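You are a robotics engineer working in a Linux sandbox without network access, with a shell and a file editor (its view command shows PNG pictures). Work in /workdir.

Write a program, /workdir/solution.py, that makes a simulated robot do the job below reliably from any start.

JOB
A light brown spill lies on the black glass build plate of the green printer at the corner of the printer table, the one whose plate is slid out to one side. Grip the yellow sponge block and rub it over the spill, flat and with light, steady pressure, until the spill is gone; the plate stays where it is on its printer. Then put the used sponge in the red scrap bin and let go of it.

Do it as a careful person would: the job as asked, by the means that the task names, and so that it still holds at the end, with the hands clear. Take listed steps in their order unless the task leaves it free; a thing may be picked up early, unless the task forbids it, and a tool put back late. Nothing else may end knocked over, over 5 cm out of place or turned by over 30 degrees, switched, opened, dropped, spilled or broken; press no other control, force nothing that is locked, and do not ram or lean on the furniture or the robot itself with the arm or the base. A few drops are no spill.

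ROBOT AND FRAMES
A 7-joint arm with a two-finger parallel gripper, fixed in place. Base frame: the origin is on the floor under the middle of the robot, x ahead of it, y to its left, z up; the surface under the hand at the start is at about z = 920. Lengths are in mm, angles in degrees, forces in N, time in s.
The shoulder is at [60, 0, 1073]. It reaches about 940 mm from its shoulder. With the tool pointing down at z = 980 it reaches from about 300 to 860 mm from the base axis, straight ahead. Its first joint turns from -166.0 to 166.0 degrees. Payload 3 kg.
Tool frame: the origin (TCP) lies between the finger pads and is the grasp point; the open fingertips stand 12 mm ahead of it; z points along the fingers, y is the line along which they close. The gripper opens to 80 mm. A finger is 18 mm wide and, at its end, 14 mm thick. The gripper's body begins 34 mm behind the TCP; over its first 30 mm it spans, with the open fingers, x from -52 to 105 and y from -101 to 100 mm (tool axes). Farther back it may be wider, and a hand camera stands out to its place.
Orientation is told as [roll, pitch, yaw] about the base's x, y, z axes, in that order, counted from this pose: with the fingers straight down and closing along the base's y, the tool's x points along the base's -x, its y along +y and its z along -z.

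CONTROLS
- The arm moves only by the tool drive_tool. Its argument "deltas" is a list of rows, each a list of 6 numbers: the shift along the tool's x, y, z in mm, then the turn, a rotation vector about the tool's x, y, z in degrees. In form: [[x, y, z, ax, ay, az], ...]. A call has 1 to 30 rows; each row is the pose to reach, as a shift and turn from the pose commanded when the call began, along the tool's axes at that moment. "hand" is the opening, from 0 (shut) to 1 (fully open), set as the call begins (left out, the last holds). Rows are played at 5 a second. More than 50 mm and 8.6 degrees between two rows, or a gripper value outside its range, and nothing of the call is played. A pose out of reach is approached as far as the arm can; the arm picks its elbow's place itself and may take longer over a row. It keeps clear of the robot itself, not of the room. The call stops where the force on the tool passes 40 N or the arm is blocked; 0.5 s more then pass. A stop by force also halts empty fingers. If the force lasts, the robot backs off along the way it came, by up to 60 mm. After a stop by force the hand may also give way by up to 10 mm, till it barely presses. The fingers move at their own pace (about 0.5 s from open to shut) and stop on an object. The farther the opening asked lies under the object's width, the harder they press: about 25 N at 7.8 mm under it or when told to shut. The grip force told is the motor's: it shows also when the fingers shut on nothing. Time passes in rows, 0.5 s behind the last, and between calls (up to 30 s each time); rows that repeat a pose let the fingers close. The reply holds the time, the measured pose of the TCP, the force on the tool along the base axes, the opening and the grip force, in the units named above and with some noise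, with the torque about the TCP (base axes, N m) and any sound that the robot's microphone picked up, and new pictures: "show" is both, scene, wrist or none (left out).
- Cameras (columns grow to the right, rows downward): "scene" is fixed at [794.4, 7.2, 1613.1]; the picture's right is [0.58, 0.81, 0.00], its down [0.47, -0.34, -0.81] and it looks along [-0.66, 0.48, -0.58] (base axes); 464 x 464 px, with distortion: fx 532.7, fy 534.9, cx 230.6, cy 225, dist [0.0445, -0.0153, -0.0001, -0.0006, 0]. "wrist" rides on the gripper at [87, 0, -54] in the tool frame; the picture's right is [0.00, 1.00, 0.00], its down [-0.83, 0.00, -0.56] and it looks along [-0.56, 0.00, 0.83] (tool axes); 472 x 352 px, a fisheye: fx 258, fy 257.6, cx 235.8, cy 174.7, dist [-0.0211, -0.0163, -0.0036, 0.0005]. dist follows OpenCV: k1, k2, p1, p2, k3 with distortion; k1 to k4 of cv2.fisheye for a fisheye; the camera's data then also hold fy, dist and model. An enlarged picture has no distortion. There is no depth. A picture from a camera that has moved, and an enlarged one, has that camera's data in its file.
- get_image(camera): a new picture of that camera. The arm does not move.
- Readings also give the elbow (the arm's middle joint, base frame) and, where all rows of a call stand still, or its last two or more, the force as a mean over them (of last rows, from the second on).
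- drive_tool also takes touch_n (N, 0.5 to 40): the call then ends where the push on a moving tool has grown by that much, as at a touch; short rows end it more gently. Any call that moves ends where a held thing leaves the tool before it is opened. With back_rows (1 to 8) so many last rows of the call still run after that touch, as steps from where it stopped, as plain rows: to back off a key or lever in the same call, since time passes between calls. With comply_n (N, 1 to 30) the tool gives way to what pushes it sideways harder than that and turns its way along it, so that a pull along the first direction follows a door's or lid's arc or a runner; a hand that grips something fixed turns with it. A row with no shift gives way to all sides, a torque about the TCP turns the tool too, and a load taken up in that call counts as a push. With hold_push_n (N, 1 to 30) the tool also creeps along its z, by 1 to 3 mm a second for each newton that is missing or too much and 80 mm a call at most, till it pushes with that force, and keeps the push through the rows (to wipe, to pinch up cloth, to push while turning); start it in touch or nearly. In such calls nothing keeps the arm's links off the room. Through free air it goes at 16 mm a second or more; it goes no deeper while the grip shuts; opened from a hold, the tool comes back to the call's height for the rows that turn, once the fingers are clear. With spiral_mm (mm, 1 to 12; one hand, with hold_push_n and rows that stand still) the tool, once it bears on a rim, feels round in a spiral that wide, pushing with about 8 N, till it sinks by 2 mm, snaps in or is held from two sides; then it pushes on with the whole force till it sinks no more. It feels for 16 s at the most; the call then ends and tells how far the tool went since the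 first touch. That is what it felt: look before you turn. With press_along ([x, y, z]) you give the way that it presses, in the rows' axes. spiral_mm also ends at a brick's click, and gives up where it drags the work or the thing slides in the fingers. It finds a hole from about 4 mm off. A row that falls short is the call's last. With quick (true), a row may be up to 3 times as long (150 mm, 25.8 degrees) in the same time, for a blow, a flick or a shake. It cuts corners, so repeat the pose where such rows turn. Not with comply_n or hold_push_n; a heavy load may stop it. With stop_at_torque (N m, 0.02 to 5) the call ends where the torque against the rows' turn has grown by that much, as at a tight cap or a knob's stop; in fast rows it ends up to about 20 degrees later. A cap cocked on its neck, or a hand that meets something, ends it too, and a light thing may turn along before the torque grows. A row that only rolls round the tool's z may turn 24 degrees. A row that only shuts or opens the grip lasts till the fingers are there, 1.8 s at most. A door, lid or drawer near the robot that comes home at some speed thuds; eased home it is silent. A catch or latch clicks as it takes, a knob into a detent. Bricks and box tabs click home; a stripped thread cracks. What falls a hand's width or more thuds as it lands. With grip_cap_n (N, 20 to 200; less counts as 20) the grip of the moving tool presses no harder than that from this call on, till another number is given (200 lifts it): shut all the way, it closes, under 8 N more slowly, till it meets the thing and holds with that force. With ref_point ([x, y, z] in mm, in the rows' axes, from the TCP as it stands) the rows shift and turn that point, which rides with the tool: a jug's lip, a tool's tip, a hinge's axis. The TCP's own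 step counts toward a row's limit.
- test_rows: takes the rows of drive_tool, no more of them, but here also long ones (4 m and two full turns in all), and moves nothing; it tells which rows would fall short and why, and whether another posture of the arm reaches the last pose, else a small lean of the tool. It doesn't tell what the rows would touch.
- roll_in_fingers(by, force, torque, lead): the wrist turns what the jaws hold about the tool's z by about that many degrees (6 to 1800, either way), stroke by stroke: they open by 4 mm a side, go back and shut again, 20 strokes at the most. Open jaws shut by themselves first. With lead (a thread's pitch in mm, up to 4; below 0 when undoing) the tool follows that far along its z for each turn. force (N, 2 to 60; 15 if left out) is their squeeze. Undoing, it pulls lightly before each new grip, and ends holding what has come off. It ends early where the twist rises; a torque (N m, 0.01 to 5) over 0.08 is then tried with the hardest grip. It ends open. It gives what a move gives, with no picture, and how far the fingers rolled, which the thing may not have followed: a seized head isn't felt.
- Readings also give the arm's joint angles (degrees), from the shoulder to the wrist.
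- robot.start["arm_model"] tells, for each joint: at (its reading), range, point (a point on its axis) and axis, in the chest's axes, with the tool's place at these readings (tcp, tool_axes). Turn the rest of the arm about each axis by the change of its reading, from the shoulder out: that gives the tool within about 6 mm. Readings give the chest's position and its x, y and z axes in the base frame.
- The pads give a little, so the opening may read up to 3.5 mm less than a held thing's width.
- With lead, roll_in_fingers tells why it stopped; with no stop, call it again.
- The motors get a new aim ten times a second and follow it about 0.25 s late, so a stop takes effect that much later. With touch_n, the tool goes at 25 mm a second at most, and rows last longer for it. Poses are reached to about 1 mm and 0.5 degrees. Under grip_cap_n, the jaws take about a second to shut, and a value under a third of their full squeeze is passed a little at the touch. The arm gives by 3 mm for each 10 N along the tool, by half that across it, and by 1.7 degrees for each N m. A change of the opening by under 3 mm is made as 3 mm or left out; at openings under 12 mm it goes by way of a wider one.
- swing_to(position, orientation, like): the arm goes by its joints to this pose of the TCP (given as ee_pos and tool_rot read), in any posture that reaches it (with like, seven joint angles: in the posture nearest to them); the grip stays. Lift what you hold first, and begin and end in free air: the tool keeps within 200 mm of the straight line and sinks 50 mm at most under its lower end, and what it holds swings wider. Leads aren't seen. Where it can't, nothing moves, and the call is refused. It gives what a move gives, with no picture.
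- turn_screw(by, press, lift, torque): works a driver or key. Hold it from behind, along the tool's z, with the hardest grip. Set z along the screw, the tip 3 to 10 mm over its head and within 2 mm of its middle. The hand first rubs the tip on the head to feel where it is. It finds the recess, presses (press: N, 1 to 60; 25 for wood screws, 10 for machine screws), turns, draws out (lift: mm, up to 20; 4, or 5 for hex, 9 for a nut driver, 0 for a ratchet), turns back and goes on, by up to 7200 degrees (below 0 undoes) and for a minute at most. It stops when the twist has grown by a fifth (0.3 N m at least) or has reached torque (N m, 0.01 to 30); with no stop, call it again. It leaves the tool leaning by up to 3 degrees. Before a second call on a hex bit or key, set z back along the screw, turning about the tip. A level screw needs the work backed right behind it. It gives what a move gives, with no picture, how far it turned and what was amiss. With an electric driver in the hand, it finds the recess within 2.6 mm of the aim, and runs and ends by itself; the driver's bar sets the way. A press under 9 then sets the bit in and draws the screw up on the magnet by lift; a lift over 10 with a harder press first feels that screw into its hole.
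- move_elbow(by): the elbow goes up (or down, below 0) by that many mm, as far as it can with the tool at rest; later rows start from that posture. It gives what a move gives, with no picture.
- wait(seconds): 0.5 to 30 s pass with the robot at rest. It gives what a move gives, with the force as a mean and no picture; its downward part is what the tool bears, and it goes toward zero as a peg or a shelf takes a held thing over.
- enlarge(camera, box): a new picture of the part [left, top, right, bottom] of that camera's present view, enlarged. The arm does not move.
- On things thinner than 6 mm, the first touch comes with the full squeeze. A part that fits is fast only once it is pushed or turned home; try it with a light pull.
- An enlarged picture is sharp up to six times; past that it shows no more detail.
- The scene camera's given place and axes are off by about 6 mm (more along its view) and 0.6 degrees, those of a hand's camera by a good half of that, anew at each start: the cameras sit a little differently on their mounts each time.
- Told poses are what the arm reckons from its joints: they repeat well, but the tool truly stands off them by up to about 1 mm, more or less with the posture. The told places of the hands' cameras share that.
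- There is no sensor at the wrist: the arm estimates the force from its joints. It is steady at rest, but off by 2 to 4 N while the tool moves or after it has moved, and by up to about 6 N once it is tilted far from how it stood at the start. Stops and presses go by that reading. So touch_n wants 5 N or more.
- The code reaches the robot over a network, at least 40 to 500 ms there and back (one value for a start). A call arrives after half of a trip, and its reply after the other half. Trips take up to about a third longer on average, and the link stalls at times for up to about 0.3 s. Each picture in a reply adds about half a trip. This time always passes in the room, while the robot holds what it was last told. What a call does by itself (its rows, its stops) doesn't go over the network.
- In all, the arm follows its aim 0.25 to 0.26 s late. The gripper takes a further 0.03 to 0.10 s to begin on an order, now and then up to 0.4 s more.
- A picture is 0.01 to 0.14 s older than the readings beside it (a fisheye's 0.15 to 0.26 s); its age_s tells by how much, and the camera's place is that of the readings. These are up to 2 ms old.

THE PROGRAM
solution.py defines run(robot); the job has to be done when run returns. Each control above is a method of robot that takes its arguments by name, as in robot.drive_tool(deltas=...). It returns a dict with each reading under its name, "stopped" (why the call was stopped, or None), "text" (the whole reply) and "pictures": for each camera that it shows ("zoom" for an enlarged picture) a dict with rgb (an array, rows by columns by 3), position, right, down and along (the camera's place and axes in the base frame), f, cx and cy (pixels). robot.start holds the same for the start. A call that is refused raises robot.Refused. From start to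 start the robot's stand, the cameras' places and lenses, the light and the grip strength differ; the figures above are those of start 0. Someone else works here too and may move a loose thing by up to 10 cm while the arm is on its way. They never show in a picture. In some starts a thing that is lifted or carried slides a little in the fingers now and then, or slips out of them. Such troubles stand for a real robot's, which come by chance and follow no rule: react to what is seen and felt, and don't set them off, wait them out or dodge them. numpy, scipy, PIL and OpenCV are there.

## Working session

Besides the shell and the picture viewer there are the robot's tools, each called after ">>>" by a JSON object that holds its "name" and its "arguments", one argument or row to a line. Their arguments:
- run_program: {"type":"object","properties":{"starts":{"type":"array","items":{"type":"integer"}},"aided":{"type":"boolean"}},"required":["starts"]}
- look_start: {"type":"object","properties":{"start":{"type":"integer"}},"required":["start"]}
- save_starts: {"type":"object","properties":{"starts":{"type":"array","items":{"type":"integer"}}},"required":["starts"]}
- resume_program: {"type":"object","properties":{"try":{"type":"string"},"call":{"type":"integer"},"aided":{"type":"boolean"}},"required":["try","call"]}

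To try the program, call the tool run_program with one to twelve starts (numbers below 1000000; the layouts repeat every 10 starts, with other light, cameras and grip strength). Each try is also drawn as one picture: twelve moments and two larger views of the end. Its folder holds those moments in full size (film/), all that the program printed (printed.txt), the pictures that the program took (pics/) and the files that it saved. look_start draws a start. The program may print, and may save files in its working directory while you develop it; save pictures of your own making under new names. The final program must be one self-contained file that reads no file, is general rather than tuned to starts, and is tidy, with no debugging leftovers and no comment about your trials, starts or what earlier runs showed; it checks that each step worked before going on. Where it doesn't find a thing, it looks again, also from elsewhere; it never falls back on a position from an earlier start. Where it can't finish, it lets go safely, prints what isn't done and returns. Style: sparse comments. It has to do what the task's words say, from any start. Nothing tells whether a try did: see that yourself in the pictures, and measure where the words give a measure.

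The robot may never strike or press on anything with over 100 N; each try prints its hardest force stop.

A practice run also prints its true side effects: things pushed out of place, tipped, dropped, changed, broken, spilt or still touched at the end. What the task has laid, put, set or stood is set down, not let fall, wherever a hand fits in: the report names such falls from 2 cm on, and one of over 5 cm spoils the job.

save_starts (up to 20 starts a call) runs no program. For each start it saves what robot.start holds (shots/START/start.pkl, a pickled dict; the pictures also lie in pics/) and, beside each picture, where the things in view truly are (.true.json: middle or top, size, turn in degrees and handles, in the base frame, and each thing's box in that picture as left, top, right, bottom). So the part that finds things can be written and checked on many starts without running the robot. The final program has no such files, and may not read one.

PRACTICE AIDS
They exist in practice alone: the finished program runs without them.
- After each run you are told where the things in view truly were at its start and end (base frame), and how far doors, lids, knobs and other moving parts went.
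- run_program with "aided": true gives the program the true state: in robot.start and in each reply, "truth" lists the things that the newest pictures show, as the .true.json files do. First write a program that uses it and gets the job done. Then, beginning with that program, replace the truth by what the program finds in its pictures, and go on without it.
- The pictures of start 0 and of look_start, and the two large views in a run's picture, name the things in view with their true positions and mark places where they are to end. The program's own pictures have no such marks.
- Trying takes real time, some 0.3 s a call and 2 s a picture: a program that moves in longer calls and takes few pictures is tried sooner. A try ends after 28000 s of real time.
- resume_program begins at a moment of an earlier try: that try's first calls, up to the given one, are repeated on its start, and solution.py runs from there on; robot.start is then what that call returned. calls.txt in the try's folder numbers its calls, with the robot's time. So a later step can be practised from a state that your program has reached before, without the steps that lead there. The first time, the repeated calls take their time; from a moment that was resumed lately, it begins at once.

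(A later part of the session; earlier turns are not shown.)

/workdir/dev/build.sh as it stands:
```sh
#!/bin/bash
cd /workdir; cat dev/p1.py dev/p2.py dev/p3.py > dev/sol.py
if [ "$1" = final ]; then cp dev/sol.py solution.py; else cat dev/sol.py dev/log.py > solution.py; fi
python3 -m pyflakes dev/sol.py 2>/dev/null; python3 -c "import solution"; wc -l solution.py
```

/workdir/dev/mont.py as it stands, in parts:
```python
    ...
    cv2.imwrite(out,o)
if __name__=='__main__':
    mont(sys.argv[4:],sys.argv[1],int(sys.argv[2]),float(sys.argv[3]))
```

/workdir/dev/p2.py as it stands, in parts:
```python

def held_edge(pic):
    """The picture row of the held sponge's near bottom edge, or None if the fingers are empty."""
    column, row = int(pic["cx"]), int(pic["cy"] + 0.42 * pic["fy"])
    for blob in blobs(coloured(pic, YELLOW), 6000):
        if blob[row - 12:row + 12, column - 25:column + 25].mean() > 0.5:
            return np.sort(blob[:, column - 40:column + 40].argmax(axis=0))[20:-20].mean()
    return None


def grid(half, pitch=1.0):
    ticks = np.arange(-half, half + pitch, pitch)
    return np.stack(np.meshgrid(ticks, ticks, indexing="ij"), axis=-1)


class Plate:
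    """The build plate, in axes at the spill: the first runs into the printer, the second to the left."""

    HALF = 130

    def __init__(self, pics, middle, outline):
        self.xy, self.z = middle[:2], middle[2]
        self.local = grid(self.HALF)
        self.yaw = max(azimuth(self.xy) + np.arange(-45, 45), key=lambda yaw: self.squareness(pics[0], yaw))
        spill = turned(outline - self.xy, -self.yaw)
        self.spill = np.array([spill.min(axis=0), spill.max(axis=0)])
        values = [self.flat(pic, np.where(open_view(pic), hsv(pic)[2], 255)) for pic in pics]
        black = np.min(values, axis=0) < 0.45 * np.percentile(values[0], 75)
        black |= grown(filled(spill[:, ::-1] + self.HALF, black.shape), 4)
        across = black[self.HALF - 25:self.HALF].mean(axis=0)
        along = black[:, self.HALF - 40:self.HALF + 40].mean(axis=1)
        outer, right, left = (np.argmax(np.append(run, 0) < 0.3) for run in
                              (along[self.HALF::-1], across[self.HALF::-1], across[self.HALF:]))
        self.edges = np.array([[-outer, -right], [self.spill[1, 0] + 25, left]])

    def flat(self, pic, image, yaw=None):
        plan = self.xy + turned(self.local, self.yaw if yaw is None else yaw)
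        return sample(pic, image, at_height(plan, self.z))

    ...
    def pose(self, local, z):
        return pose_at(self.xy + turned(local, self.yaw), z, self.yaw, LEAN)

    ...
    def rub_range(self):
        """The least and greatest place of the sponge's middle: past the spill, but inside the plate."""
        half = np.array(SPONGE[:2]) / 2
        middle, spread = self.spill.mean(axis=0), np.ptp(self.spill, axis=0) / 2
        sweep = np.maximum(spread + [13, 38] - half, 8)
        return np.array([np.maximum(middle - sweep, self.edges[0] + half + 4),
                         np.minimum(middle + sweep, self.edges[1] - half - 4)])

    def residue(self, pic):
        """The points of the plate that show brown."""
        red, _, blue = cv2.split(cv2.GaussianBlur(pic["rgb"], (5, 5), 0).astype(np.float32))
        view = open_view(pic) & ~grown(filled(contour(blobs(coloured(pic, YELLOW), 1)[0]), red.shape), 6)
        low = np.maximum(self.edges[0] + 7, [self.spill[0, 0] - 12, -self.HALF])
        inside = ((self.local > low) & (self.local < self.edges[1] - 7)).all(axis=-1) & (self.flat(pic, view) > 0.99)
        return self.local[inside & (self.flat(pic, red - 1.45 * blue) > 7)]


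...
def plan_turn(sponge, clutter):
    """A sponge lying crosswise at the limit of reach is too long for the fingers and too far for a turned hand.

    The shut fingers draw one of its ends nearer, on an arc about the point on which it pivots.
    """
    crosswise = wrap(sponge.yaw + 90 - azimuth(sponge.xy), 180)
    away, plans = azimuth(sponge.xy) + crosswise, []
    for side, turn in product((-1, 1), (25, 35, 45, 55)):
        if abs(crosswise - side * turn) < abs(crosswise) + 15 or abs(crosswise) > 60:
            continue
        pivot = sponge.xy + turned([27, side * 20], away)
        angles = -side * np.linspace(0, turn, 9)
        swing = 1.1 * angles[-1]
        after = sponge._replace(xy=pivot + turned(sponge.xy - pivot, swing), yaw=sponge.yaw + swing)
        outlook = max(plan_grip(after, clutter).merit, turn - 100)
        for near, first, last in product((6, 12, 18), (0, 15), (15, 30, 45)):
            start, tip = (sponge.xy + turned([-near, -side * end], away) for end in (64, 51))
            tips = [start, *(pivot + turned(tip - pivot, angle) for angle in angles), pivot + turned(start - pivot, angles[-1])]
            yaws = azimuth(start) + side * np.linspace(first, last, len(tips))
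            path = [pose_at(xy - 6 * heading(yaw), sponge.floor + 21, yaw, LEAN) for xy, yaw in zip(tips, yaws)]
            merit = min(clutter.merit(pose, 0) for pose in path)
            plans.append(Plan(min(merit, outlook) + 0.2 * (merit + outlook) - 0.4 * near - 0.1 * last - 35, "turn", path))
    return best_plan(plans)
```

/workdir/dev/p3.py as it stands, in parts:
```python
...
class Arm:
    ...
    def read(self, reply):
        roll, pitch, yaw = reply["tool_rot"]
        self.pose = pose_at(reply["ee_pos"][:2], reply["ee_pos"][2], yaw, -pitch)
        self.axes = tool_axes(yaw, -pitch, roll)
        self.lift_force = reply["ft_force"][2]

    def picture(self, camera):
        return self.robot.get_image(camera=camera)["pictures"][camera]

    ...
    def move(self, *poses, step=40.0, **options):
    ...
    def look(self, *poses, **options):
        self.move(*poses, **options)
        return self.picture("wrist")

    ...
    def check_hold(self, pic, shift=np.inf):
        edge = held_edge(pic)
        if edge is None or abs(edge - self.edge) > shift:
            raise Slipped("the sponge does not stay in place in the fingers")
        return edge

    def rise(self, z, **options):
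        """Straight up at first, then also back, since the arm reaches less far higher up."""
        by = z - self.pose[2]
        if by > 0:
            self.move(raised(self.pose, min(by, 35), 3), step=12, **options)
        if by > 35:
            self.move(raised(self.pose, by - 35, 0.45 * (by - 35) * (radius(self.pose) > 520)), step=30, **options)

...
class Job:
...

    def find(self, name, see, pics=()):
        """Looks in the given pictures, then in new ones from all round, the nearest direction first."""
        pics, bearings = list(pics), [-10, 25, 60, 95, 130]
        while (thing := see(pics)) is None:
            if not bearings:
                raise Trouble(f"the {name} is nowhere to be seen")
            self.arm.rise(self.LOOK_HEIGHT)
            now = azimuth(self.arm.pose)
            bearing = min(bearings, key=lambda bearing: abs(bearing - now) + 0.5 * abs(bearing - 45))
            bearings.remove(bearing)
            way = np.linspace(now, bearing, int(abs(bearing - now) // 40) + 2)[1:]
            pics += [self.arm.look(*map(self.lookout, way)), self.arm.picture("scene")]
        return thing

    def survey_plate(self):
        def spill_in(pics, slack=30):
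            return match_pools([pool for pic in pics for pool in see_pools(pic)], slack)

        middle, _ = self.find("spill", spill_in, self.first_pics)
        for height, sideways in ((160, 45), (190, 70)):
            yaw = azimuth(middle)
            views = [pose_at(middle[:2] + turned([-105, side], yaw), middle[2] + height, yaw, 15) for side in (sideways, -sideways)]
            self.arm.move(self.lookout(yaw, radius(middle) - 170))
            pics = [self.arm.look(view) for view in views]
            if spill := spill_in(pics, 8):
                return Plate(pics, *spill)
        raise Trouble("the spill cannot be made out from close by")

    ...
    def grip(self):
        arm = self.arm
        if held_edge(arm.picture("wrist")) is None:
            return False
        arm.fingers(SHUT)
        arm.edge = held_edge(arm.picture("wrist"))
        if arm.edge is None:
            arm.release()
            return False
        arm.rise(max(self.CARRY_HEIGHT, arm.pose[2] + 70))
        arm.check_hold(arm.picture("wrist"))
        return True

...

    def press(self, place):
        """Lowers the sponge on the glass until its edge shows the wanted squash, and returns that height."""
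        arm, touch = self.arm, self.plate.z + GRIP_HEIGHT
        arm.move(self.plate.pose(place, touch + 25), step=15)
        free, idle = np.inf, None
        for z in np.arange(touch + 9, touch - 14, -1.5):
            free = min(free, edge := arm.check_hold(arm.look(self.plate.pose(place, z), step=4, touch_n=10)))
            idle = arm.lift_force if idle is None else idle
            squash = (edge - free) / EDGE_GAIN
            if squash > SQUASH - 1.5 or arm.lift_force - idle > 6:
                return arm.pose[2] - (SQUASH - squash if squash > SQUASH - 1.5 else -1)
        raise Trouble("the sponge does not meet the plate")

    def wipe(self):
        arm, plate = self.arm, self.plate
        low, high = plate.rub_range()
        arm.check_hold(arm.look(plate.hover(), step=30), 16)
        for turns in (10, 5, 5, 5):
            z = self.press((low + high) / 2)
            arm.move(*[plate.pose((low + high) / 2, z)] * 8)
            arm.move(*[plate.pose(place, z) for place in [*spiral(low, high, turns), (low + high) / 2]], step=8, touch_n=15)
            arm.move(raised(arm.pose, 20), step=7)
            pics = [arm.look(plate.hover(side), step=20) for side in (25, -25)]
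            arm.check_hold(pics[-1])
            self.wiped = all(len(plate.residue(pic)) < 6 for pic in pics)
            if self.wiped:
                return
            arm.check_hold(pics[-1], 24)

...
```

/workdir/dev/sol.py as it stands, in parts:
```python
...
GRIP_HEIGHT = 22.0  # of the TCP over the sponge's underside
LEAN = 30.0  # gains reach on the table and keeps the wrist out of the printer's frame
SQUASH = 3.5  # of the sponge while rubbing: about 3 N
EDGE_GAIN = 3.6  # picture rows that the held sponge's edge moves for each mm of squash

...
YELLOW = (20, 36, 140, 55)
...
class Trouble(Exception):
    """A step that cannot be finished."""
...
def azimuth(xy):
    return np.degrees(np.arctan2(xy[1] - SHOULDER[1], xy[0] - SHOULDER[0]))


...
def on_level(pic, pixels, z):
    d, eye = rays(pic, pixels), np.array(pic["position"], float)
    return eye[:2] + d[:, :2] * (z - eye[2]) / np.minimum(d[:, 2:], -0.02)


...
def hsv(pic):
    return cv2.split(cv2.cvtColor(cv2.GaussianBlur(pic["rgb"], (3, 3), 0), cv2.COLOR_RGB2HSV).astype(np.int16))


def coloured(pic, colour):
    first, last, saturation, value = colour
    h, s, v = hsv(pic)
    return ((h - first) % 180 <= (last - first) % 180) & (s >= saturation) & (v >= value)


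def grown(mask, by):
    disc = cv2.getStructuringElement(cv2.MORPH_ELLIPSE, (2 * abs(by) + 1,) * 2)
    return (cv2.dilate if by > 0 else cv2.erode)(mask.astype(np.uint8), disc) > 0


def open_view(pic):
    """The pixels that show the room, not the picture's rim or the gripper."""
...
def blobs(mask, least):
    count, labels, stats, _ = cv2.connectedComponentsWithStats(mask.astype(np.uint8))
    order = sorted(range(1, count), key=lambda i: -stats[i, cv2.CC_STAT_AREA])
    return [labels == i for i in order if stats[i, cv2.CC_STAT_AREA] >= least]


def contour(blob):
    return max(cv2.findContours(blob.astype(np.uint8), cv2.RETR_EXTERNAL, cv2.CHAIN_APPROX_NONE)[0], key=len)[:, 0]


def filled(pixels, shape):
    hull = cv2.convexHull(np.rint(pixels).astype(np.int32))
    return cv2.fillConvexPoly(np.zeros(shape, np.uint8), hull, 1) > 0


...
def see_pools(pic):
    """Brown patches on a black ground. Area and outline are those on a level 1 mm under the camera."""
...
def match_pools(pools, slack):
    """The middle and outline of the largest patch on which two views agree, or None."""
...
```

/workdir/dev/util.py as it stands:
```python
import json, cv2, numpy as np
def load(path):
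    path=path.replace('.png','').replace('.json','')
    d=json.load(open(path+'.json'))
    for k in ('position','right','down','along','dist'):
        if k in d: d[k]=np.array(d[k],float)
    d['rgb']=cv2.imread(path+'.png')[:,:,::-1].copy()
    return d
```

View /tmp/m1.png

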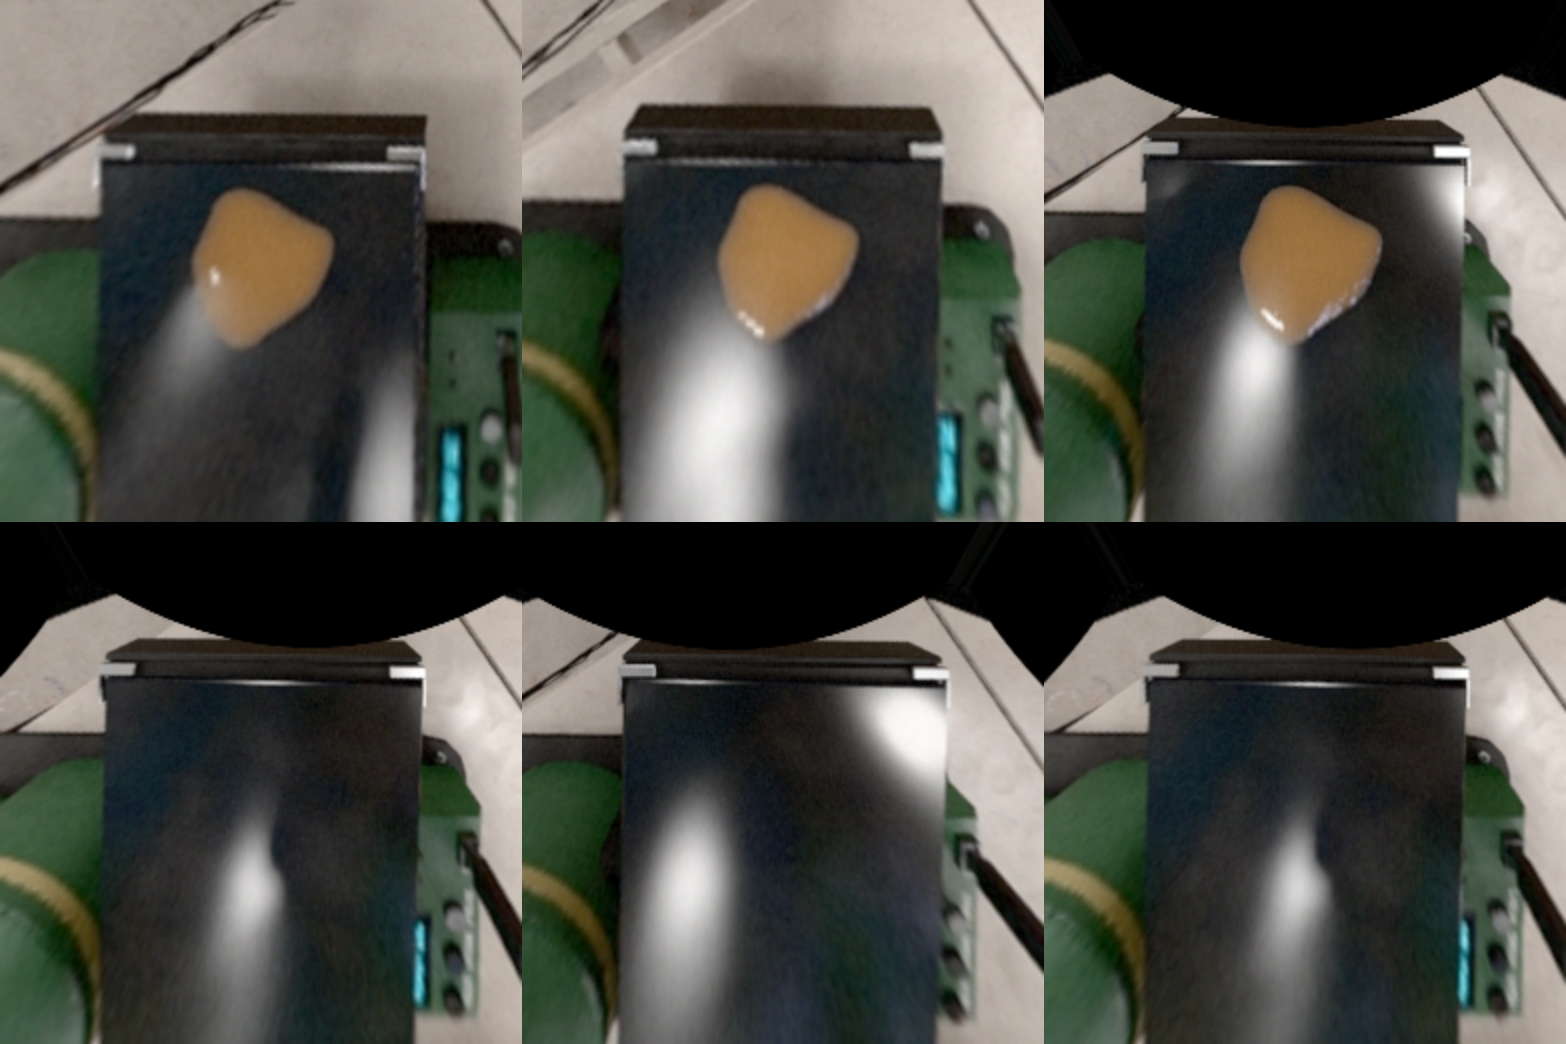

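View /tmp/m2.png

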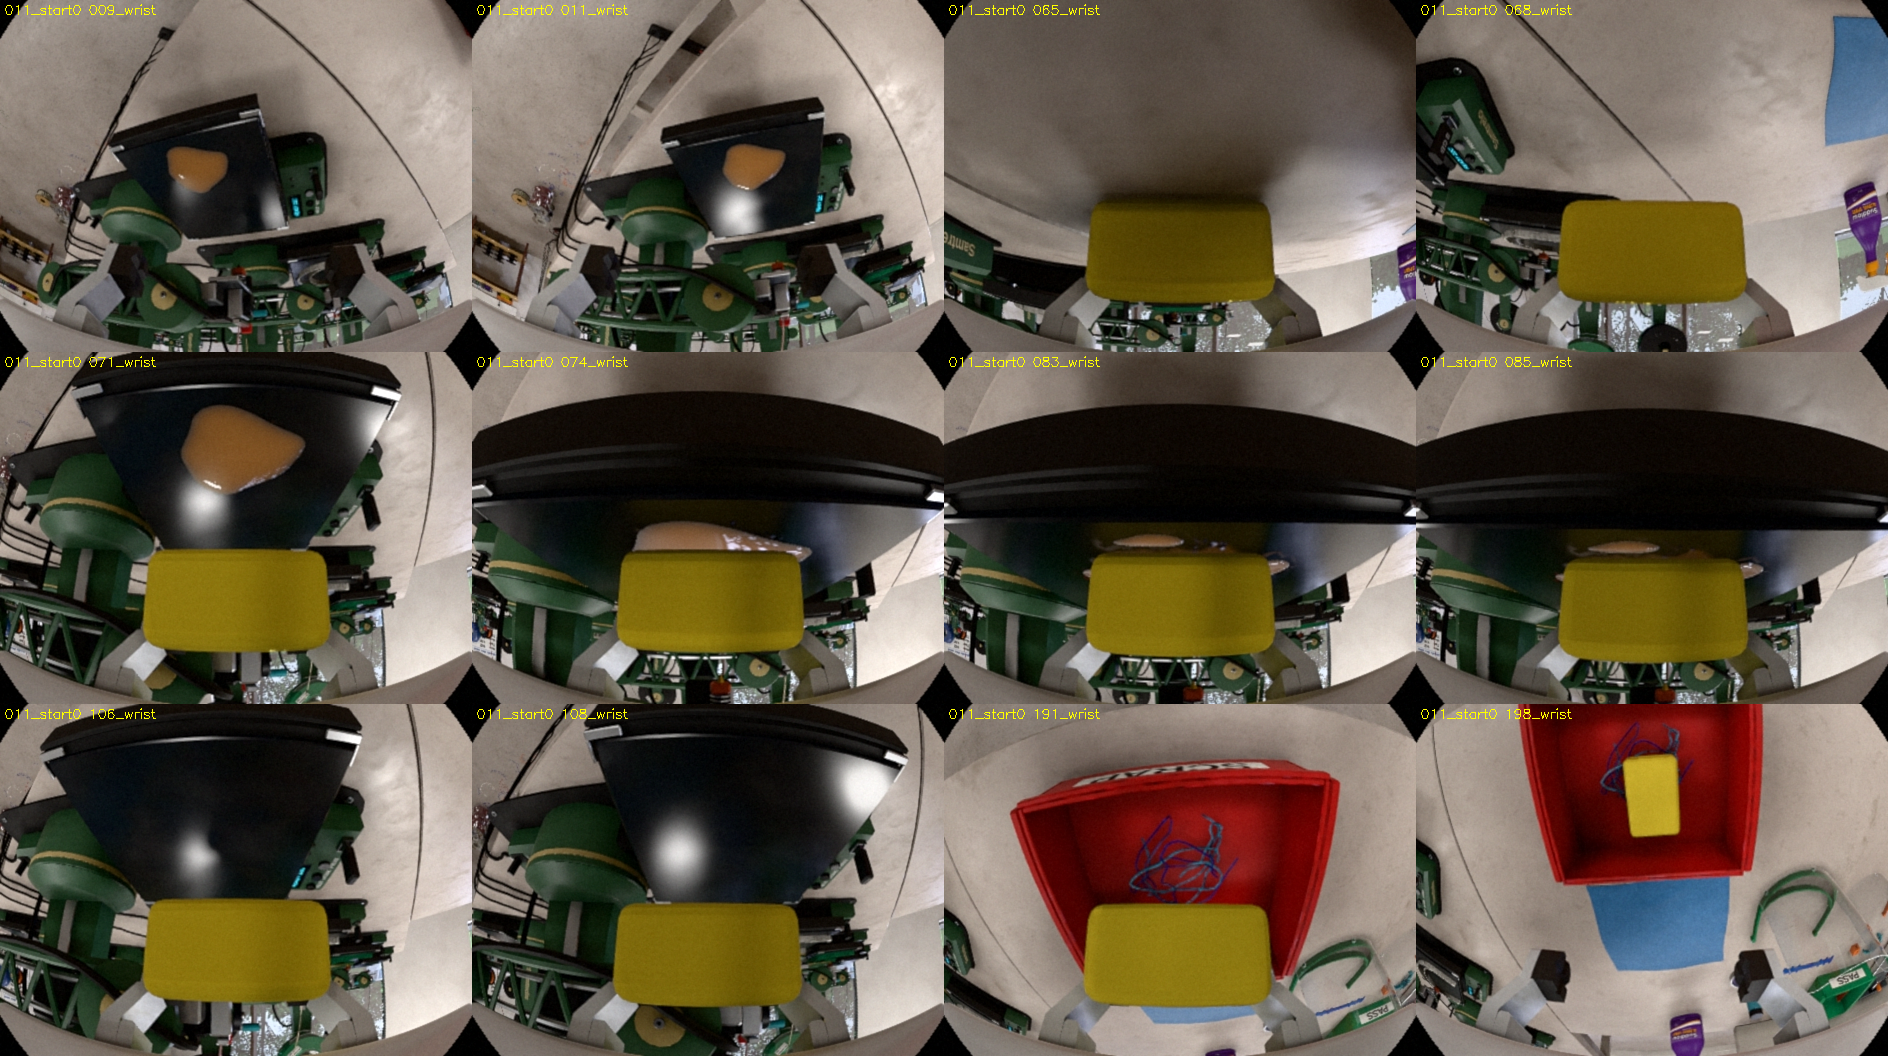

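```bash
cd /workdir && python3 - <<'EOF'
s=open('dev/p2.py').read()
a=s.index("        across = black[self.HALF - 25"); b=s.index("        self.edges =")
s=s[:a]+'''        outer = run_length(black[self.HALF::-1, self.HALF - 40:self.HALF + 40].mean(axis=1))
        # Only the slid-out end of the plate stands out against the table.
        end = black[self.HALF - outer + 10:self.HALF - outer + 40].mean(axis=0)
        right, left = run_length(end[self.HALF::-1]), run_length(end[self.HALF:])
'''+s[b:]
s=s.replace('''class Plate:''','''def run_length(shares):
    return np.argmax(np.append(shares, 0) < 0.4)


class Plate:''')
a=s.index("def held_edge"); b=s.index("def grid")
s=s[:a]+'''def held_edge(pic):
    """The picture row of the held sponge's near bottom edge, or None if the fingers are empty."""
    column, row = int(pic["cx"]), int(pic["cy"] + 0.36 * pic["fy"])
    between = np.s_[row - 12:row + 12, column - 25:column + 25]
    value = hsv(pic)[2]
    brighter_than_reflection = value > 0.62 * np.median(value[between])
    for blob in blobs(coloured(pic, YELLOW) & brighter_than_reflection, 6000):
        if blob[between].mean() > 0.5:
            return np.sort(blob[:, column - 40:column + 40].argmax(axis=0))[20:-20].mean()
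    return None


'''+s[b:]
s=s.replace("swing = 1.1 * angles[-1]","swing = angles[-1] + 4 * side")
open('dev/p2.py','w').write(s)
s=open('dev/p3.py').read()
a=s.index("    def press(self"); b=s.index("    def wipe(self")
s=s[:a]+'''    def press(self, place):
        """Lowers the sponge on the glass until its edge shows the wanted squash, and returns the height for rubbing."""
        arm, touch = self.arm, self.plate.z + GRIP_HEIGHT
        arm.move(self.plate.pose(place, touch + 25), step=15)
        readings = []
        for z in np.arange(touch + 12, touch - 14, -1.5):
            edge = arm.check_hold(arm.look(self.plate.pose(place, z), step=4, touch_n=10))
            readings.append((arm.pose[2], edge, arm.lift_force))
            heights, edges, forces = np.transpose(readings)
            squash = (edges - np.median(edges[:3])) / EDGE_GAIN
            if len(readings) > 3 and squash[-1] > SQUASH - 0.7:
                return np.mean((heights + squash)[-2:]) - SQUASH
            if forces[-1] - np.median(forces[:3]) > 7:
                return heights[-1] + 2
        raise Trouble("the sponge does not meet the plate")

'''+s[b:]
a=s.index("    def find(self"); b=s.index("    def survey_plate")
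s=s[:a]+'''    def find(self, name, see, pics=()):
        """Looks in the given pictures, then in new ones from one direction after another."""
        pics, bearings = list(pics), [60, 25, 95, -10, 130]
        while (thing := see(pics)) is None:
            if not bearings:
                raise Trouble(f"the {name} is nowhere to be seen")
            self.arm.rise(self.LOOK_HEIGHT)
            now, bearing = azimuth(self.arm.pose), bearings.pop(0)
            way = np.linspace(now, bearing, int(abs(bearing - now) // 40) + 2)[1:]
            pics += [self.arm.look(*map(self.lookout, way)), self.arm.picture("scene")]
        return thing

'''+s[b:]
s=s.replace('''        arm.rise(max(self.CARRY_HEIGHT, arm.pose[2] + 70))
        arm.check_hold(arm.picture("wrist"))
''','''        arm.rise(max(self.CARRY_HEIGHT, arm.pose[2] + 70))
        arm.edge = arm.check_hold(arm.picture("wrist"))
''')
open('dev/p3.py','w').write(s)
s=open('dev/p1.py').read()
s=s.replace("SQUASH = 3.5 ","SQUASH = 4.0 ").replace("EDGE_GAIN = 3.6","EDGE_GAIN = 3.2")
open('dev/p1.py','w').write(s)
EOF
dev/build.sh; cat > dev/t5.py <<'EOF'
import sys, glob
sys.path.insert(0,'dev')
from sol import *
from util import load
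np.set_printoptions(precision=1,suppress=True,linewidth=200)
L=lambda k: load(f'runs/011_start0/pics/{k}_wrist')
pics=[L('009'),L('011')]
pl=Plate(pics,*match_pools(see_pools(pics[0])+see_pools(pics[1]),8)); print(pl.edges.ravel(),pl.rub_range().ravel())
def stat(pl,p):
    red,_,blue=cv2.split(cv2.GaussianBlur(p["rgb"],(5,5),0).astype(np.float32))
    view = open_view(p) & ~grown(filled(contour(blobs(coloured(p, YELLOW), 1)[0]), red.shape), 6)
    low = np.maximum(pl.edges[0] + 7, [pl.spill[0, 0] - 12, -pl.HALF])
    inside = ((pl.local > low) & (pl.local < pl.edges[1] - 7)).all(axis=-1) & (pl.flat(p, view) > 0.99)
    return [np.sort(pl.flat(p,red-k*blue)[inside])[-6].round(1) for k in (1.2,1.45,1.8)],len(pl.residue(p))
for k in ('106','108','134','136','159','161'): print(k,*stat(pl,L(k)))
print([held_edge(L(k)) for k in '065 068 071 074 076 078 081 083 085 106 108 112 114 116 118 120 122'.split()])
for n in (1,2,3,4,5,6,7,8,9,11,13,18):
    fs=sorted(glob.glob(f'runs/007_start{n}/pics/*wrist.png')); P=[load(f) for f in fs[5:7]]
    m=match_pools(see_pools(P[0])+see_pools(P[1]),20)
    if m is None: print(n,None); continue
    q=Plate([P[1]],*m); print(n,round(q.yaw,1),q.edges.ravel(),q.rub_range().ravel())
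    if n==5: p5=q
for f in sorted(glob.glob('runs/010_start5/pics/*wrist.png')): print(f[-13:],*stat(p5,load(f)))
EOF
python3 dev/t5.py | sed 's/np.float[0-9]*//g'
```

```text
818 solution.py
[-79.  -79.   65.2  83. ] [-10.3 -46.8  15.2  49.4]
106 [(5.7), (3.8), (1.2)] 0
108 [(4.4), (2.4), (0.3)] 0
134 [(5.3), (3.4), (1.2)] 0
136 [(4.0), (1.9), (-0.5)] 0
159 [(5.2), (3.3), (1.0)] 0
161 [(4.2), (2.4), (0.8)] 0
[(208.825), (201.05), (197.6), (202.05), (202.3), (201.0), (204.2), (206.0), (211.0), (195.125), (199.225), (200.0), (201.175), (201.0), (202.0), (208.475), (211.3)]
1 55.7 [-69. -75.  61.  77.] [-11.3 -44.7  11.   49. ]
2 55.3 [-72.  -79.   62.8  80. ] [-11.3 -43.7  12.8  49.9]
3 55.6 [-73. -78.  63.  80.] [-10.4 -44.6  13.   50. ]
4 55.2 [-73.  -79.   63.2  81. ] [-11.9 -45.2  13.2  51.1]
5 55.3 [-71.  -76.   63.8  79. ] [-12.1 -45.6  13.8  51. ]
6 54.7 [-73.  -77.   62.9  79. ] [-10.8 -45.1  12.9  50.2]
7 55.6 [-72.  -76.   62.8  79. ] [-11.  -45.5  12.8  49.9]
8 55.4 [-70.  -76.   61.4  78. ] [-11.3 -44.2  11.4  50. ]
9 55.5 [-69.  -74.   61.6  76. ] [ -8.9 -43.2  11.6  48. ]
11 55.2 [-71. -78.  62.  78.] [-10.6 -43.6  12.   49.9]
13 54.6 [-71.  -76.   63.1  78. ] [-11.6 -45.   13.1  50. ]
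18 55.0 [-72.  -79.   62.8  80. ] [-12.2 -44.6  12.8  51. ]
021_wrist.png [(99.2), (91.8), (81.6)] 3722
027_wrist.png [(65.7), (57.5), (45.9)] 4212
033_wrist.png [(164.7), (159.5), (152.6)] 3418
040_wrist.png [(170.9), (163.5), (152.0)] 1271
048_wrist.png [(20.7), (17.6), (13.8)] 274
057_wrist.png [(7.2), (5.3), (3.1)] 0
065_wrist.png [(7.4), (5.4), (3.0)] 1
069_wrist.png [(7.4), (5.4), (2.9)] 0
```

```bash
cd /workdir && sed -i 's/red - 1.45 \* blue) > 7/red - 1.7 * blue) > 7/' dev/p2.py && dev/build.sh; cat > dev/sum.sh <<'EOF'
#!/bin/bash
for d in /workdir/runs/$1_start*; do echo "== $(basename $d)"; grep -E "^(PLATE|PLAN|RESIDUE)|stopped|short|left|block|touch[ ,;]" $d/log.txt | sed -E "s/PLATE.*(\] [0-9.]+ [0-9.]+) spill.*edges/PLATE\1/; s/ 920.0//; s/sponge //; s/ +/ /g; s/\.\]/]/g; s/\. / /g" | cut -c1-200 | tr '\n' ';'; echo; grep -E "^30 to" $d/log.txt | awk '{z=$5; for(i=1;i<=NF;i++) if($i=="Fz") f=f" "$(i+1)} END{print "rub z",z,"F",f}'; done
EOF
chmod +x dev/sum.sh
```

```text
818 solution.py
```

>>> {"name": "run_program", "arguments": {
  "starts": [21,22,23,24]
}}

```text
start 21: the program ran to its end; ended at 324 s after 213 calls; force stops 0; side effects: none; picture: runs/012_start21/film.png
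truly, at the start (base frame, mm): sponge middle [160.0, 840.0, 934.0]; scrap bin top [200.0, 410.0, 924.0], turned 0.0 degrees; filament spool middle [825.0, 329.0, 1280.0], turned 145.0 degrees; glass build plate middle [686.0, 402.0, 988.0], turned -125.0 degrees; printer one bed middle [686.0, 402.0, 981.0], slid to 75.0 (shut 0.0, open 75.0); printer one feed wheel middle [706.0, 480.0, 1108.0], turned to -0.0 degrees (shut 0.0, open 360.0); printer one arm middle [816.0, 356.0, 1105.0], slid to -0.0 (shut 0.0, open 62.0); printer one idler lever middle [724.0, 482.0, 1130.0], turned to -0.0 degrees (shut 0.0, open 50.0); memory stick middle [597.0, 497.0, 977.0], turned -125.0 degrees; printer one lift carriage middle [844.0, 357.0, 1106.0], slid to 40.0 (shut 0.0, open 40.0)
truly, at the end (base frame, mm): sponge middle [206.0, 423.0, 953.0]; scrap bin top [200.0, 410.0, 924.0], turned 0.0 degrees; scrap bin middle [200.0, 410.0, 955.0], turned 0.0 degrees; filament tangle middle [202.0, 405.0, 931.0], turned 46.0 degrees; curved visor middle [-33.0, 578.0, 1010.0], turned -4.0 degrees; microfibre cloth middle [192.0, 653.0, 921.0], its own corners [[99.0, 543.0, 921.0], [296.0, 558.0, 921.0], [282.0, 756.0, 921.0], [85.0, 741.0, 921.0]], 100% lying open; headband middle [-30.0, 619.0, 926.0], turned -4.0 degrees; memory stick middle [597.0, 497.0, 977.0], turned -125.0 degrees; bed glue dauber middle [30.0, 800.0, 972.0], turned 0.0 degrees
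truly, parts that move: printer one bed slides from 0 (shut) to 75 (open) mm: 75 at the start, 75 to 75 on the way, 75 at the end; printer one feed wheel turns from 0 (shut) to 360 (open) degrees: -0 at the start, -0 to -0 on the way, -0 at the end; printer one arm slides from 0 (shut) to 62 (open) mm: -0 at the start, -0 to -0 on the way, -0 at the end; printer one idler lever turns from 0 (shut) to 50 (open) degrees: -0 at the start, -0 to -0 on the way, -0 at the end; printer one lift carriage slides from 0 (shut) to 40 (open) mm: 40 at the start, 40 to 40 on the way, 40 at the end; printer one print button slides from 0 (shut) to 3 (open) mm: -0 at the start, -0 to -0 on the way, -0 at the end; printer one home button slides from 0 (shut) to 3 (open) mm: -0 at the start, -0 to -0 on the way, -0 at the end; printer one heat button slides from 0 (shut) to 3 (open) mm: -0 at the start, -0 to -0 on the way, -0 at the end
Not done: the spill is not wiped up.
The sponge is in the scrap bin.

start 22: the program ran to its end; ended at 163 s after 82 calls; force stops 0; side effects: none; picture: runs/012_start22/film.png
truly, at the start (base frame, mm): sponge middle [110.0, 840.0, 934.0]; scrap bin top [150.0, 410.0, 924.0], turned 0.0 degrees; scrap bin middle [150.0, 410.0, 955.0], turned 0.0 degrees; filament tangle middle [151.0, 405.0, 931.0], turned 47.0 degrees; microfibre cloth middle [142.0, 653.0, 921.0], its own corners [[49.0, 543.0, 921.0], [246.0, 558.0, 921.0], [232.0, 756.0, 921.0], [35.0, 741.0, 921.0]], 100% lying open; curved visor middle [-83.0, 578.0, 1010.0], turned -4.0 degrees; memory stick middle [547.0, 497.0, 977.0], turned -125.0 degrees
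truly, at the end (base frame, mm): sponge middle [150.0, 421.0, 953.0]; scrap bin top [150.0, 410.0, 924.0], turned 0.0 degrees; scrap bin middle [150.0, 410.0, 955.0], turned 0.0 degrees; filament tangle middle [152.0, 407.0, 931.0], turned 46.0 degrees; curved visor middle [-83.0, 578.0, 1010.0], turned -4.0 degrees; microfibre cloth middle [142.0, 653.0, 921.0], its own corners [[49.0, 543.0, 921.0], [246.0, 558.0, 921.0], [232.0, 756.0, 921.0], [35.0, 741.0, 921.0]], 100% lying open; headband middle [-80.0, 619.0, 926.0], turned -4.0 degrees; memory stick middle [547.0, 497.0, 977.0], turned -125.0 degrees; bed glue dauber middle [-20.0, 800.0, 972.0], turned 0.0 degrees
truly, parts that move: printer one feed wheel turns from 0 (shut) to 360 (open) degrees: -0 at the start, -0 to -0 on the way, -0 at the end; printer one arm slides from 0 (shut) to 62 (open) mm: -0 at the start, -0 to -0 on the way, -0 at the end; printer one idler lever turns from 0 (shut) to 50 (open) degrees: -0 at the start, -0 to -0 on the way, -0 at the end; printer one bed slides from 0 (shut) to 75 (open) mm: 75 at the start, 75 to 75 on the way, 75 at the end; printer one lift carriage slides from 0 (shut) to 40 (open) mm: 40 at the start, 40 to 40 on the way, 40 at the end; printer one print button slides from 0 (shut) to 3 (open) mm: -0 at the start, -0 to -0 on the way, -0 at the end; printer one home button slides from 0 (shut) to 3 (open) mm: -0 at the start, -0 to -0 on the way, -0 at the end; printer one heat button slides from 0 (shut) to 3 (open) mm: -0 at the start, -0 to -0 on the way, -0 at the end
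The spill is wiped up.
The sponge is in the scrap bin.

start 23: the program ran to its end; ended at 333 s after 187 calls; force stops 0; side effects: none; picture: runs/012_start23/film.png
truly, at the start (base frame, mm): sponge middle [60.0, 890.0, 934.0]; scrap bin top [100.0, 460.0, 924.0], turned 0.0 degrees; glass build plate middle [586.0, 452.0, 988.0], turned -125.0 degrees; scrap bin middle [100.0, 460.0, 955.0], turned 0.0 degrees; printer one bed middle [586.0, 452.0, 981.0], slid to 75.0 (shut 0.0, open 75.0); filament tangle middle [101.0, 455.0, 931.0], turned 47.0 degrees; printer one feed wheel middle [606.0, 530.0, 1108.0], turned to -0.0 degrees (shut 0.0, open 360.0); memory stick middle [497.0, 547.0, 977.0], turned -125.0 degrees; printer one idler lever middle [624.0, 532.0, 1130.0], turned to -0.0 degrees (shut 0.0, open 50.0); filament spool middle [725.0, 379.0, 1280.0], turned 145.0 degrees; printer one arm middle [716.0, 406.0, 1105.0], slid to -0.0 (shut 0.0, open 62.0); printer one print button middle [528.0, 575.0, 960.0], slid to -0.0 (shut 0.0, open 3.0)
truly, at the end (base frame, mm): sponge middle [100.0, 478.0, 953.0]; scrap bin top [100.0, 460.0, 924.0], turned 0.0 degrees; scrap bin middle [100.0, 460.0, 955.0], turned 0.0 degrees; filament tangle middle [102.0, 455.0, 931.0], turned 46.0 degrees; curved visor middle [-133.0, 628.0, 1010.0], turned -4.0 degrees; microfibre cloth middle [92.0, 703.0, 921.0], its own corners [[-1.0, 593.0, 921.0], [196.0, 608.0, 921.0], [182.0, 806.0, 921.0], [-15.0, 791.0, 921.0]], 100% lying open; headband middle [-130.0, 669.0, 926.0], turned -4.0 degrees; bed glue dauber middle [-70.0, 850.0, 972.0], turned 0.0 degrees; memory stick middle [497.0, 547.0, 977.0], turned -125.0 degrees
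truly, parts that move: printer one bed slides from 0 (shut) to 75 (open) mm: 75 at the start, 74.9 to 75 on the way, 74.9 at the end; printer one feed wheel turns from 0 (shut) to 360 (open) degrees: -0 at the start, -0 to -0 on the way, -0 at the end; printer one idler lever turns from 0 (shut) to 50 (open) degrees: -0 at the start, -0 to -0 on the way, -0 at the end; printer one arm slides from 0 (shut) to 62 (open) mm: -0 at the start, -0 to -0 on the way, -0 at the end; printer one print button slides from 0 (shut) to 3 (open) mm: -0 at the start, -0 to -0 on the way, -0 at the end; printer one lift carriage slides from 0 (shut) to 40 (open) mm: 40 at the start, 40 to 40 on the way, 40 at the end; printer one home button slides from 0 (shut) to 3 (open) mm: -0 at the start, -0 to -0 on the way, -0 at the end; printer one heat button slides from 0 (shut) to 3 (open) mm: -0 at the start, -0 to -0 on the way, -0 at the end
Not done: the spill is not wiped up.
The sponge is in the scrap bin.

start 24: the program ran to its end; ended at 333 s after 184 calls; force stops 0; side effects: none; picture: runs/012_start24/film.png
truly, at the start (base frame, mm): sponge middle [160.0, 840.0, 934.0]; scrap bin top [200.0, 410.0, 924.0], turned 0.0 degrees; scrap bin middle [200.0, 410.0, 955.0], turned 0.0 degrees; filament tangle middle [201.0, 405.0, 931.0], turned 47.0 degrees; curved visor middle [-33.0, 578.0, 1010.0], turned -4.0 degrees; microfibre cloth middle [192.0, 653.0, 921.0], its own corners [[99.0, 543.0, 921.0], [296.0, 558.0, 921.0], [282.0, 756.0, 921.0], [85.0, 741.0, 921.0]], 100% lying open; headband middle [-30.0, 619.0, 926.0], turned -4.0 degrees
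truly, at the end (base frame, mm): sponge middle [197.0, 425.0, 953.0]; scrap bin top [200.0, 410.0, 924.0], turned 0.0 degrees; scrap bin middle [200.0, 410.0, 955.0], turned 0.0 degrees; filament tangle middle [201.0, 406.0, 931.0], turned 47.0 degrees; curved visor middle [-33.0, 578.0, 1010.0], turned -4.0 degrees; microfibre cloth middle [192.0, 653.0, 921.0], its own corners [[99.0, 543.0, 921.0], [296.0, 558.0, 921.0], [282.0, 756.0, 921.0], [85.0, 741.0, 921.0]], 100% lying open; headband middle [-30.0, 619.0, 926.0], turned -4.0 degrees; memory stick middle [597.0, 497.0, 977.0], turned -125.0 degrees; bed glue dauber middle [30.0, 800.0, 972.0], turned 0.0 degrees
truly, parts that move: printer one feed wheel turns from 0 (shut) to 360 (open) degrees: -0 at the start, -0 to -0 on the way, -0 at the end; printer one idler lever turns from 0 (shut) to 50 (open) degrees: -0 at the start, -0 to -0 on the way, -0 at the end; printer one bed slides from 0 (shut) to 75 (open) mm: 75 at the start, 75 to 75 on the way, 75 at the end; printer one arm slides from 0 (shut) to 62 (open) mm: -0 at the start, -0 to -0 on the way, -0 at the end; printer one lift carriage slides from 0 (shut) to 40 (open) mm: 40 at the start, 40 to 40 on the way, 40 at the end; printer one print button slides from 0 (shut) to 3 (open) mm: -0 at the start, -0 to -0 on the way, -0 at the end; printer one home button slides from 0 (shut) to 3 (open) mm: -0 at the start, -0 to -0 on the way, -0 at the end; printer one heat button slides from 0 (shut) to 3 (open) mm: -0 at the start, -0 to -0 on the way, -0 at the end
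Not done: the spill is not wiped up.
The sponge is in the scrap bin.
```

```bash
cd /workdir; dev/sum.sh 012
```

```text
== 012_start21
PLATE] 993.9 54.9 [-73 -77 54 79] rub [ -9 -44 7 49];PLAN turn 49 [160.8 833.5] 9.8 0.96;PLAN wipe 69 [142.8 824.5] 145.3 0.97;RESIDUE 0 ;RESIDUE 16 [ 40 -13];RESIDUE 0 ;RESIDUE 15 [ 39 -15];RESIDUE 0 ;RESIDUE 15 [ 37 -14];RESIDUE 0 ;RESIDUE 16 [ 38 -16];
rub z 1010.2, F  1.4 -0.2 0.9 0.8 0.3 1.6 0.4 0.5 2.6 0.1 1.5 0.9 2.0 2.3 0.9 0.0 1.8 1.8 0.8 1.7
== 012_start22
PLATE] 990.1 55.7 [-75 -77 59 79] rub [ -8 -47 9 49];PLAN turn 55 [105.9 837.2] 9.6 0.97;PLAN wipe 66 [ 85.4 832.4] 157.5 0.97;RESIDUE 0 ;RESIDUE 0 ;
rub z 1009.2, F  2.8 1.2 2.5 2.4 1.4 3.7 3.3 3.1
== 012_start23
PLATE] 986.8 54.7 [-78 -81 65 81] rub [-11 -46 15 50];PLAN turn 20 [ 60.6 890.6] 9.8 0.97;PLAN fetch 44 [ 32.4 877 ] 132.2 0.97;3 to [42.8, 866.4, 941.0, 132.3, 29.9] off [0.0, -0.3, 0.1, 0.3, 0.1] Fz -0.8 {'hand': 0.5} stopped in row 3: the held thing left the tool; the commanded pose is now the measured one;PLAN wipe 71 [346.1 632.7] 64.4 0.98;3 to [344.9, 633.0, 941.5, 64.4, 30.3] off [0.1, 0.0, -0.1, 0.0, 0.1] Fz 1.4 {'hand': 0.5} stopped in row 3: the held thing left the tool; the commanded pose is now the measured one;RESIDUE 19 [-45 -7];RESIDUE 19 [-45 -7];RESIDUE 19 [-46 -7];RESIDUE 21 [-46 -7];
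rub z 1008.6, F  1.4 1.6 1.3 1.8 0.5 2.7 1.5 2.0 2.9 1.5 3.3 0.5 2.0 1.4 1.9 2.1 2.1 1.8 1.4 1.4
== 012_start24
PLATE] 990.6 55.4 [-74 -77 54 80] rub [ -9 -46 7 49];PLAN turn 47 [155.7 835.4] 10.1 0.96;PLAN wipe 67 [132.1 825.4] 142.7 0.97;RESIDUE 8 [ 40 -15];RESIDUE 7 [ 40 -14];RESIDUE 6 [ 40 -12];RESIDUE 3 [ 40 -12];RESIDUE 39 [ 39 -13];
rub z 1010.3, F  1.1 0.9 1.6 1.7 2.5 1.9 0.9 2.1 -0.5 2.0 0.5 1.0 1.0 2.4 1.0 2.2 2.5 1.0 1.6 2.5
```

```bash
cd /workdir; cat > dev/t6.py <<'EOF'
import sys, glob, re
sys.path.insert(0,'dev')
from sol import *
from util import load
def plate_of(d):
    fs=sorted(glob.glob(d+'/pics/*wrist.png')); P=[load(f) for f in fs]
    for i in range(1,len(P)-1):
        if P[i]['position'][2]<1230:
            m=match_pools(see_pools(P[i])+see_pools(P[i+1]),8)
            if m: return Plate(P[i:i+2],*m),fs,P,i
def looks(pl,P):
    return [i for i,p in enumerate(P) if abs(p['position'][2]-pl.z-100)<12 and np.linalg.norm(p['position'][:2]-pl.xy)<150 and held_edge(p) is not None]
if __name__=='__main__':
    rows=[]
    for d in sys.argv[1:]:
        pl,fs,P,i0=plate_of(d); idx=looks(pl,P); ims=[]
        for i in [idx[0],idx[1],idx[2],idx[-2],idx[-1]]:
            p=P[i]; im=np.dstack([pl.flat(p,p['rgb'][:,:,c]) for c in (2,1,0)])[45:215,40:220]
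            im=cv2.resize((255*(im/255)**0.6).astype(np.uint8),None,fx=2,fy=2)
            r=pl.residue(p)
            if 0<len(r)<500: cv2.circle(im,(int(r[:,1].mean()+90)*2,int(r[:,0].mean()+85)*2),22,(0,0,255),1)
            cv2.putText(im,d[-8:]+' '+fs[i][-13:-10]+' '+str(len(r)),(4,14),0,0.5,(0,255,255),1); ims.append(im)
        rows.append(np.hstack(ims))
    cv2.imwrite('/tmp/m1.png',np.vstack(rows))
EOF
python3 dev/t6.py runs/012_start2{1,2,3,4}
```

```text
(no output)
```

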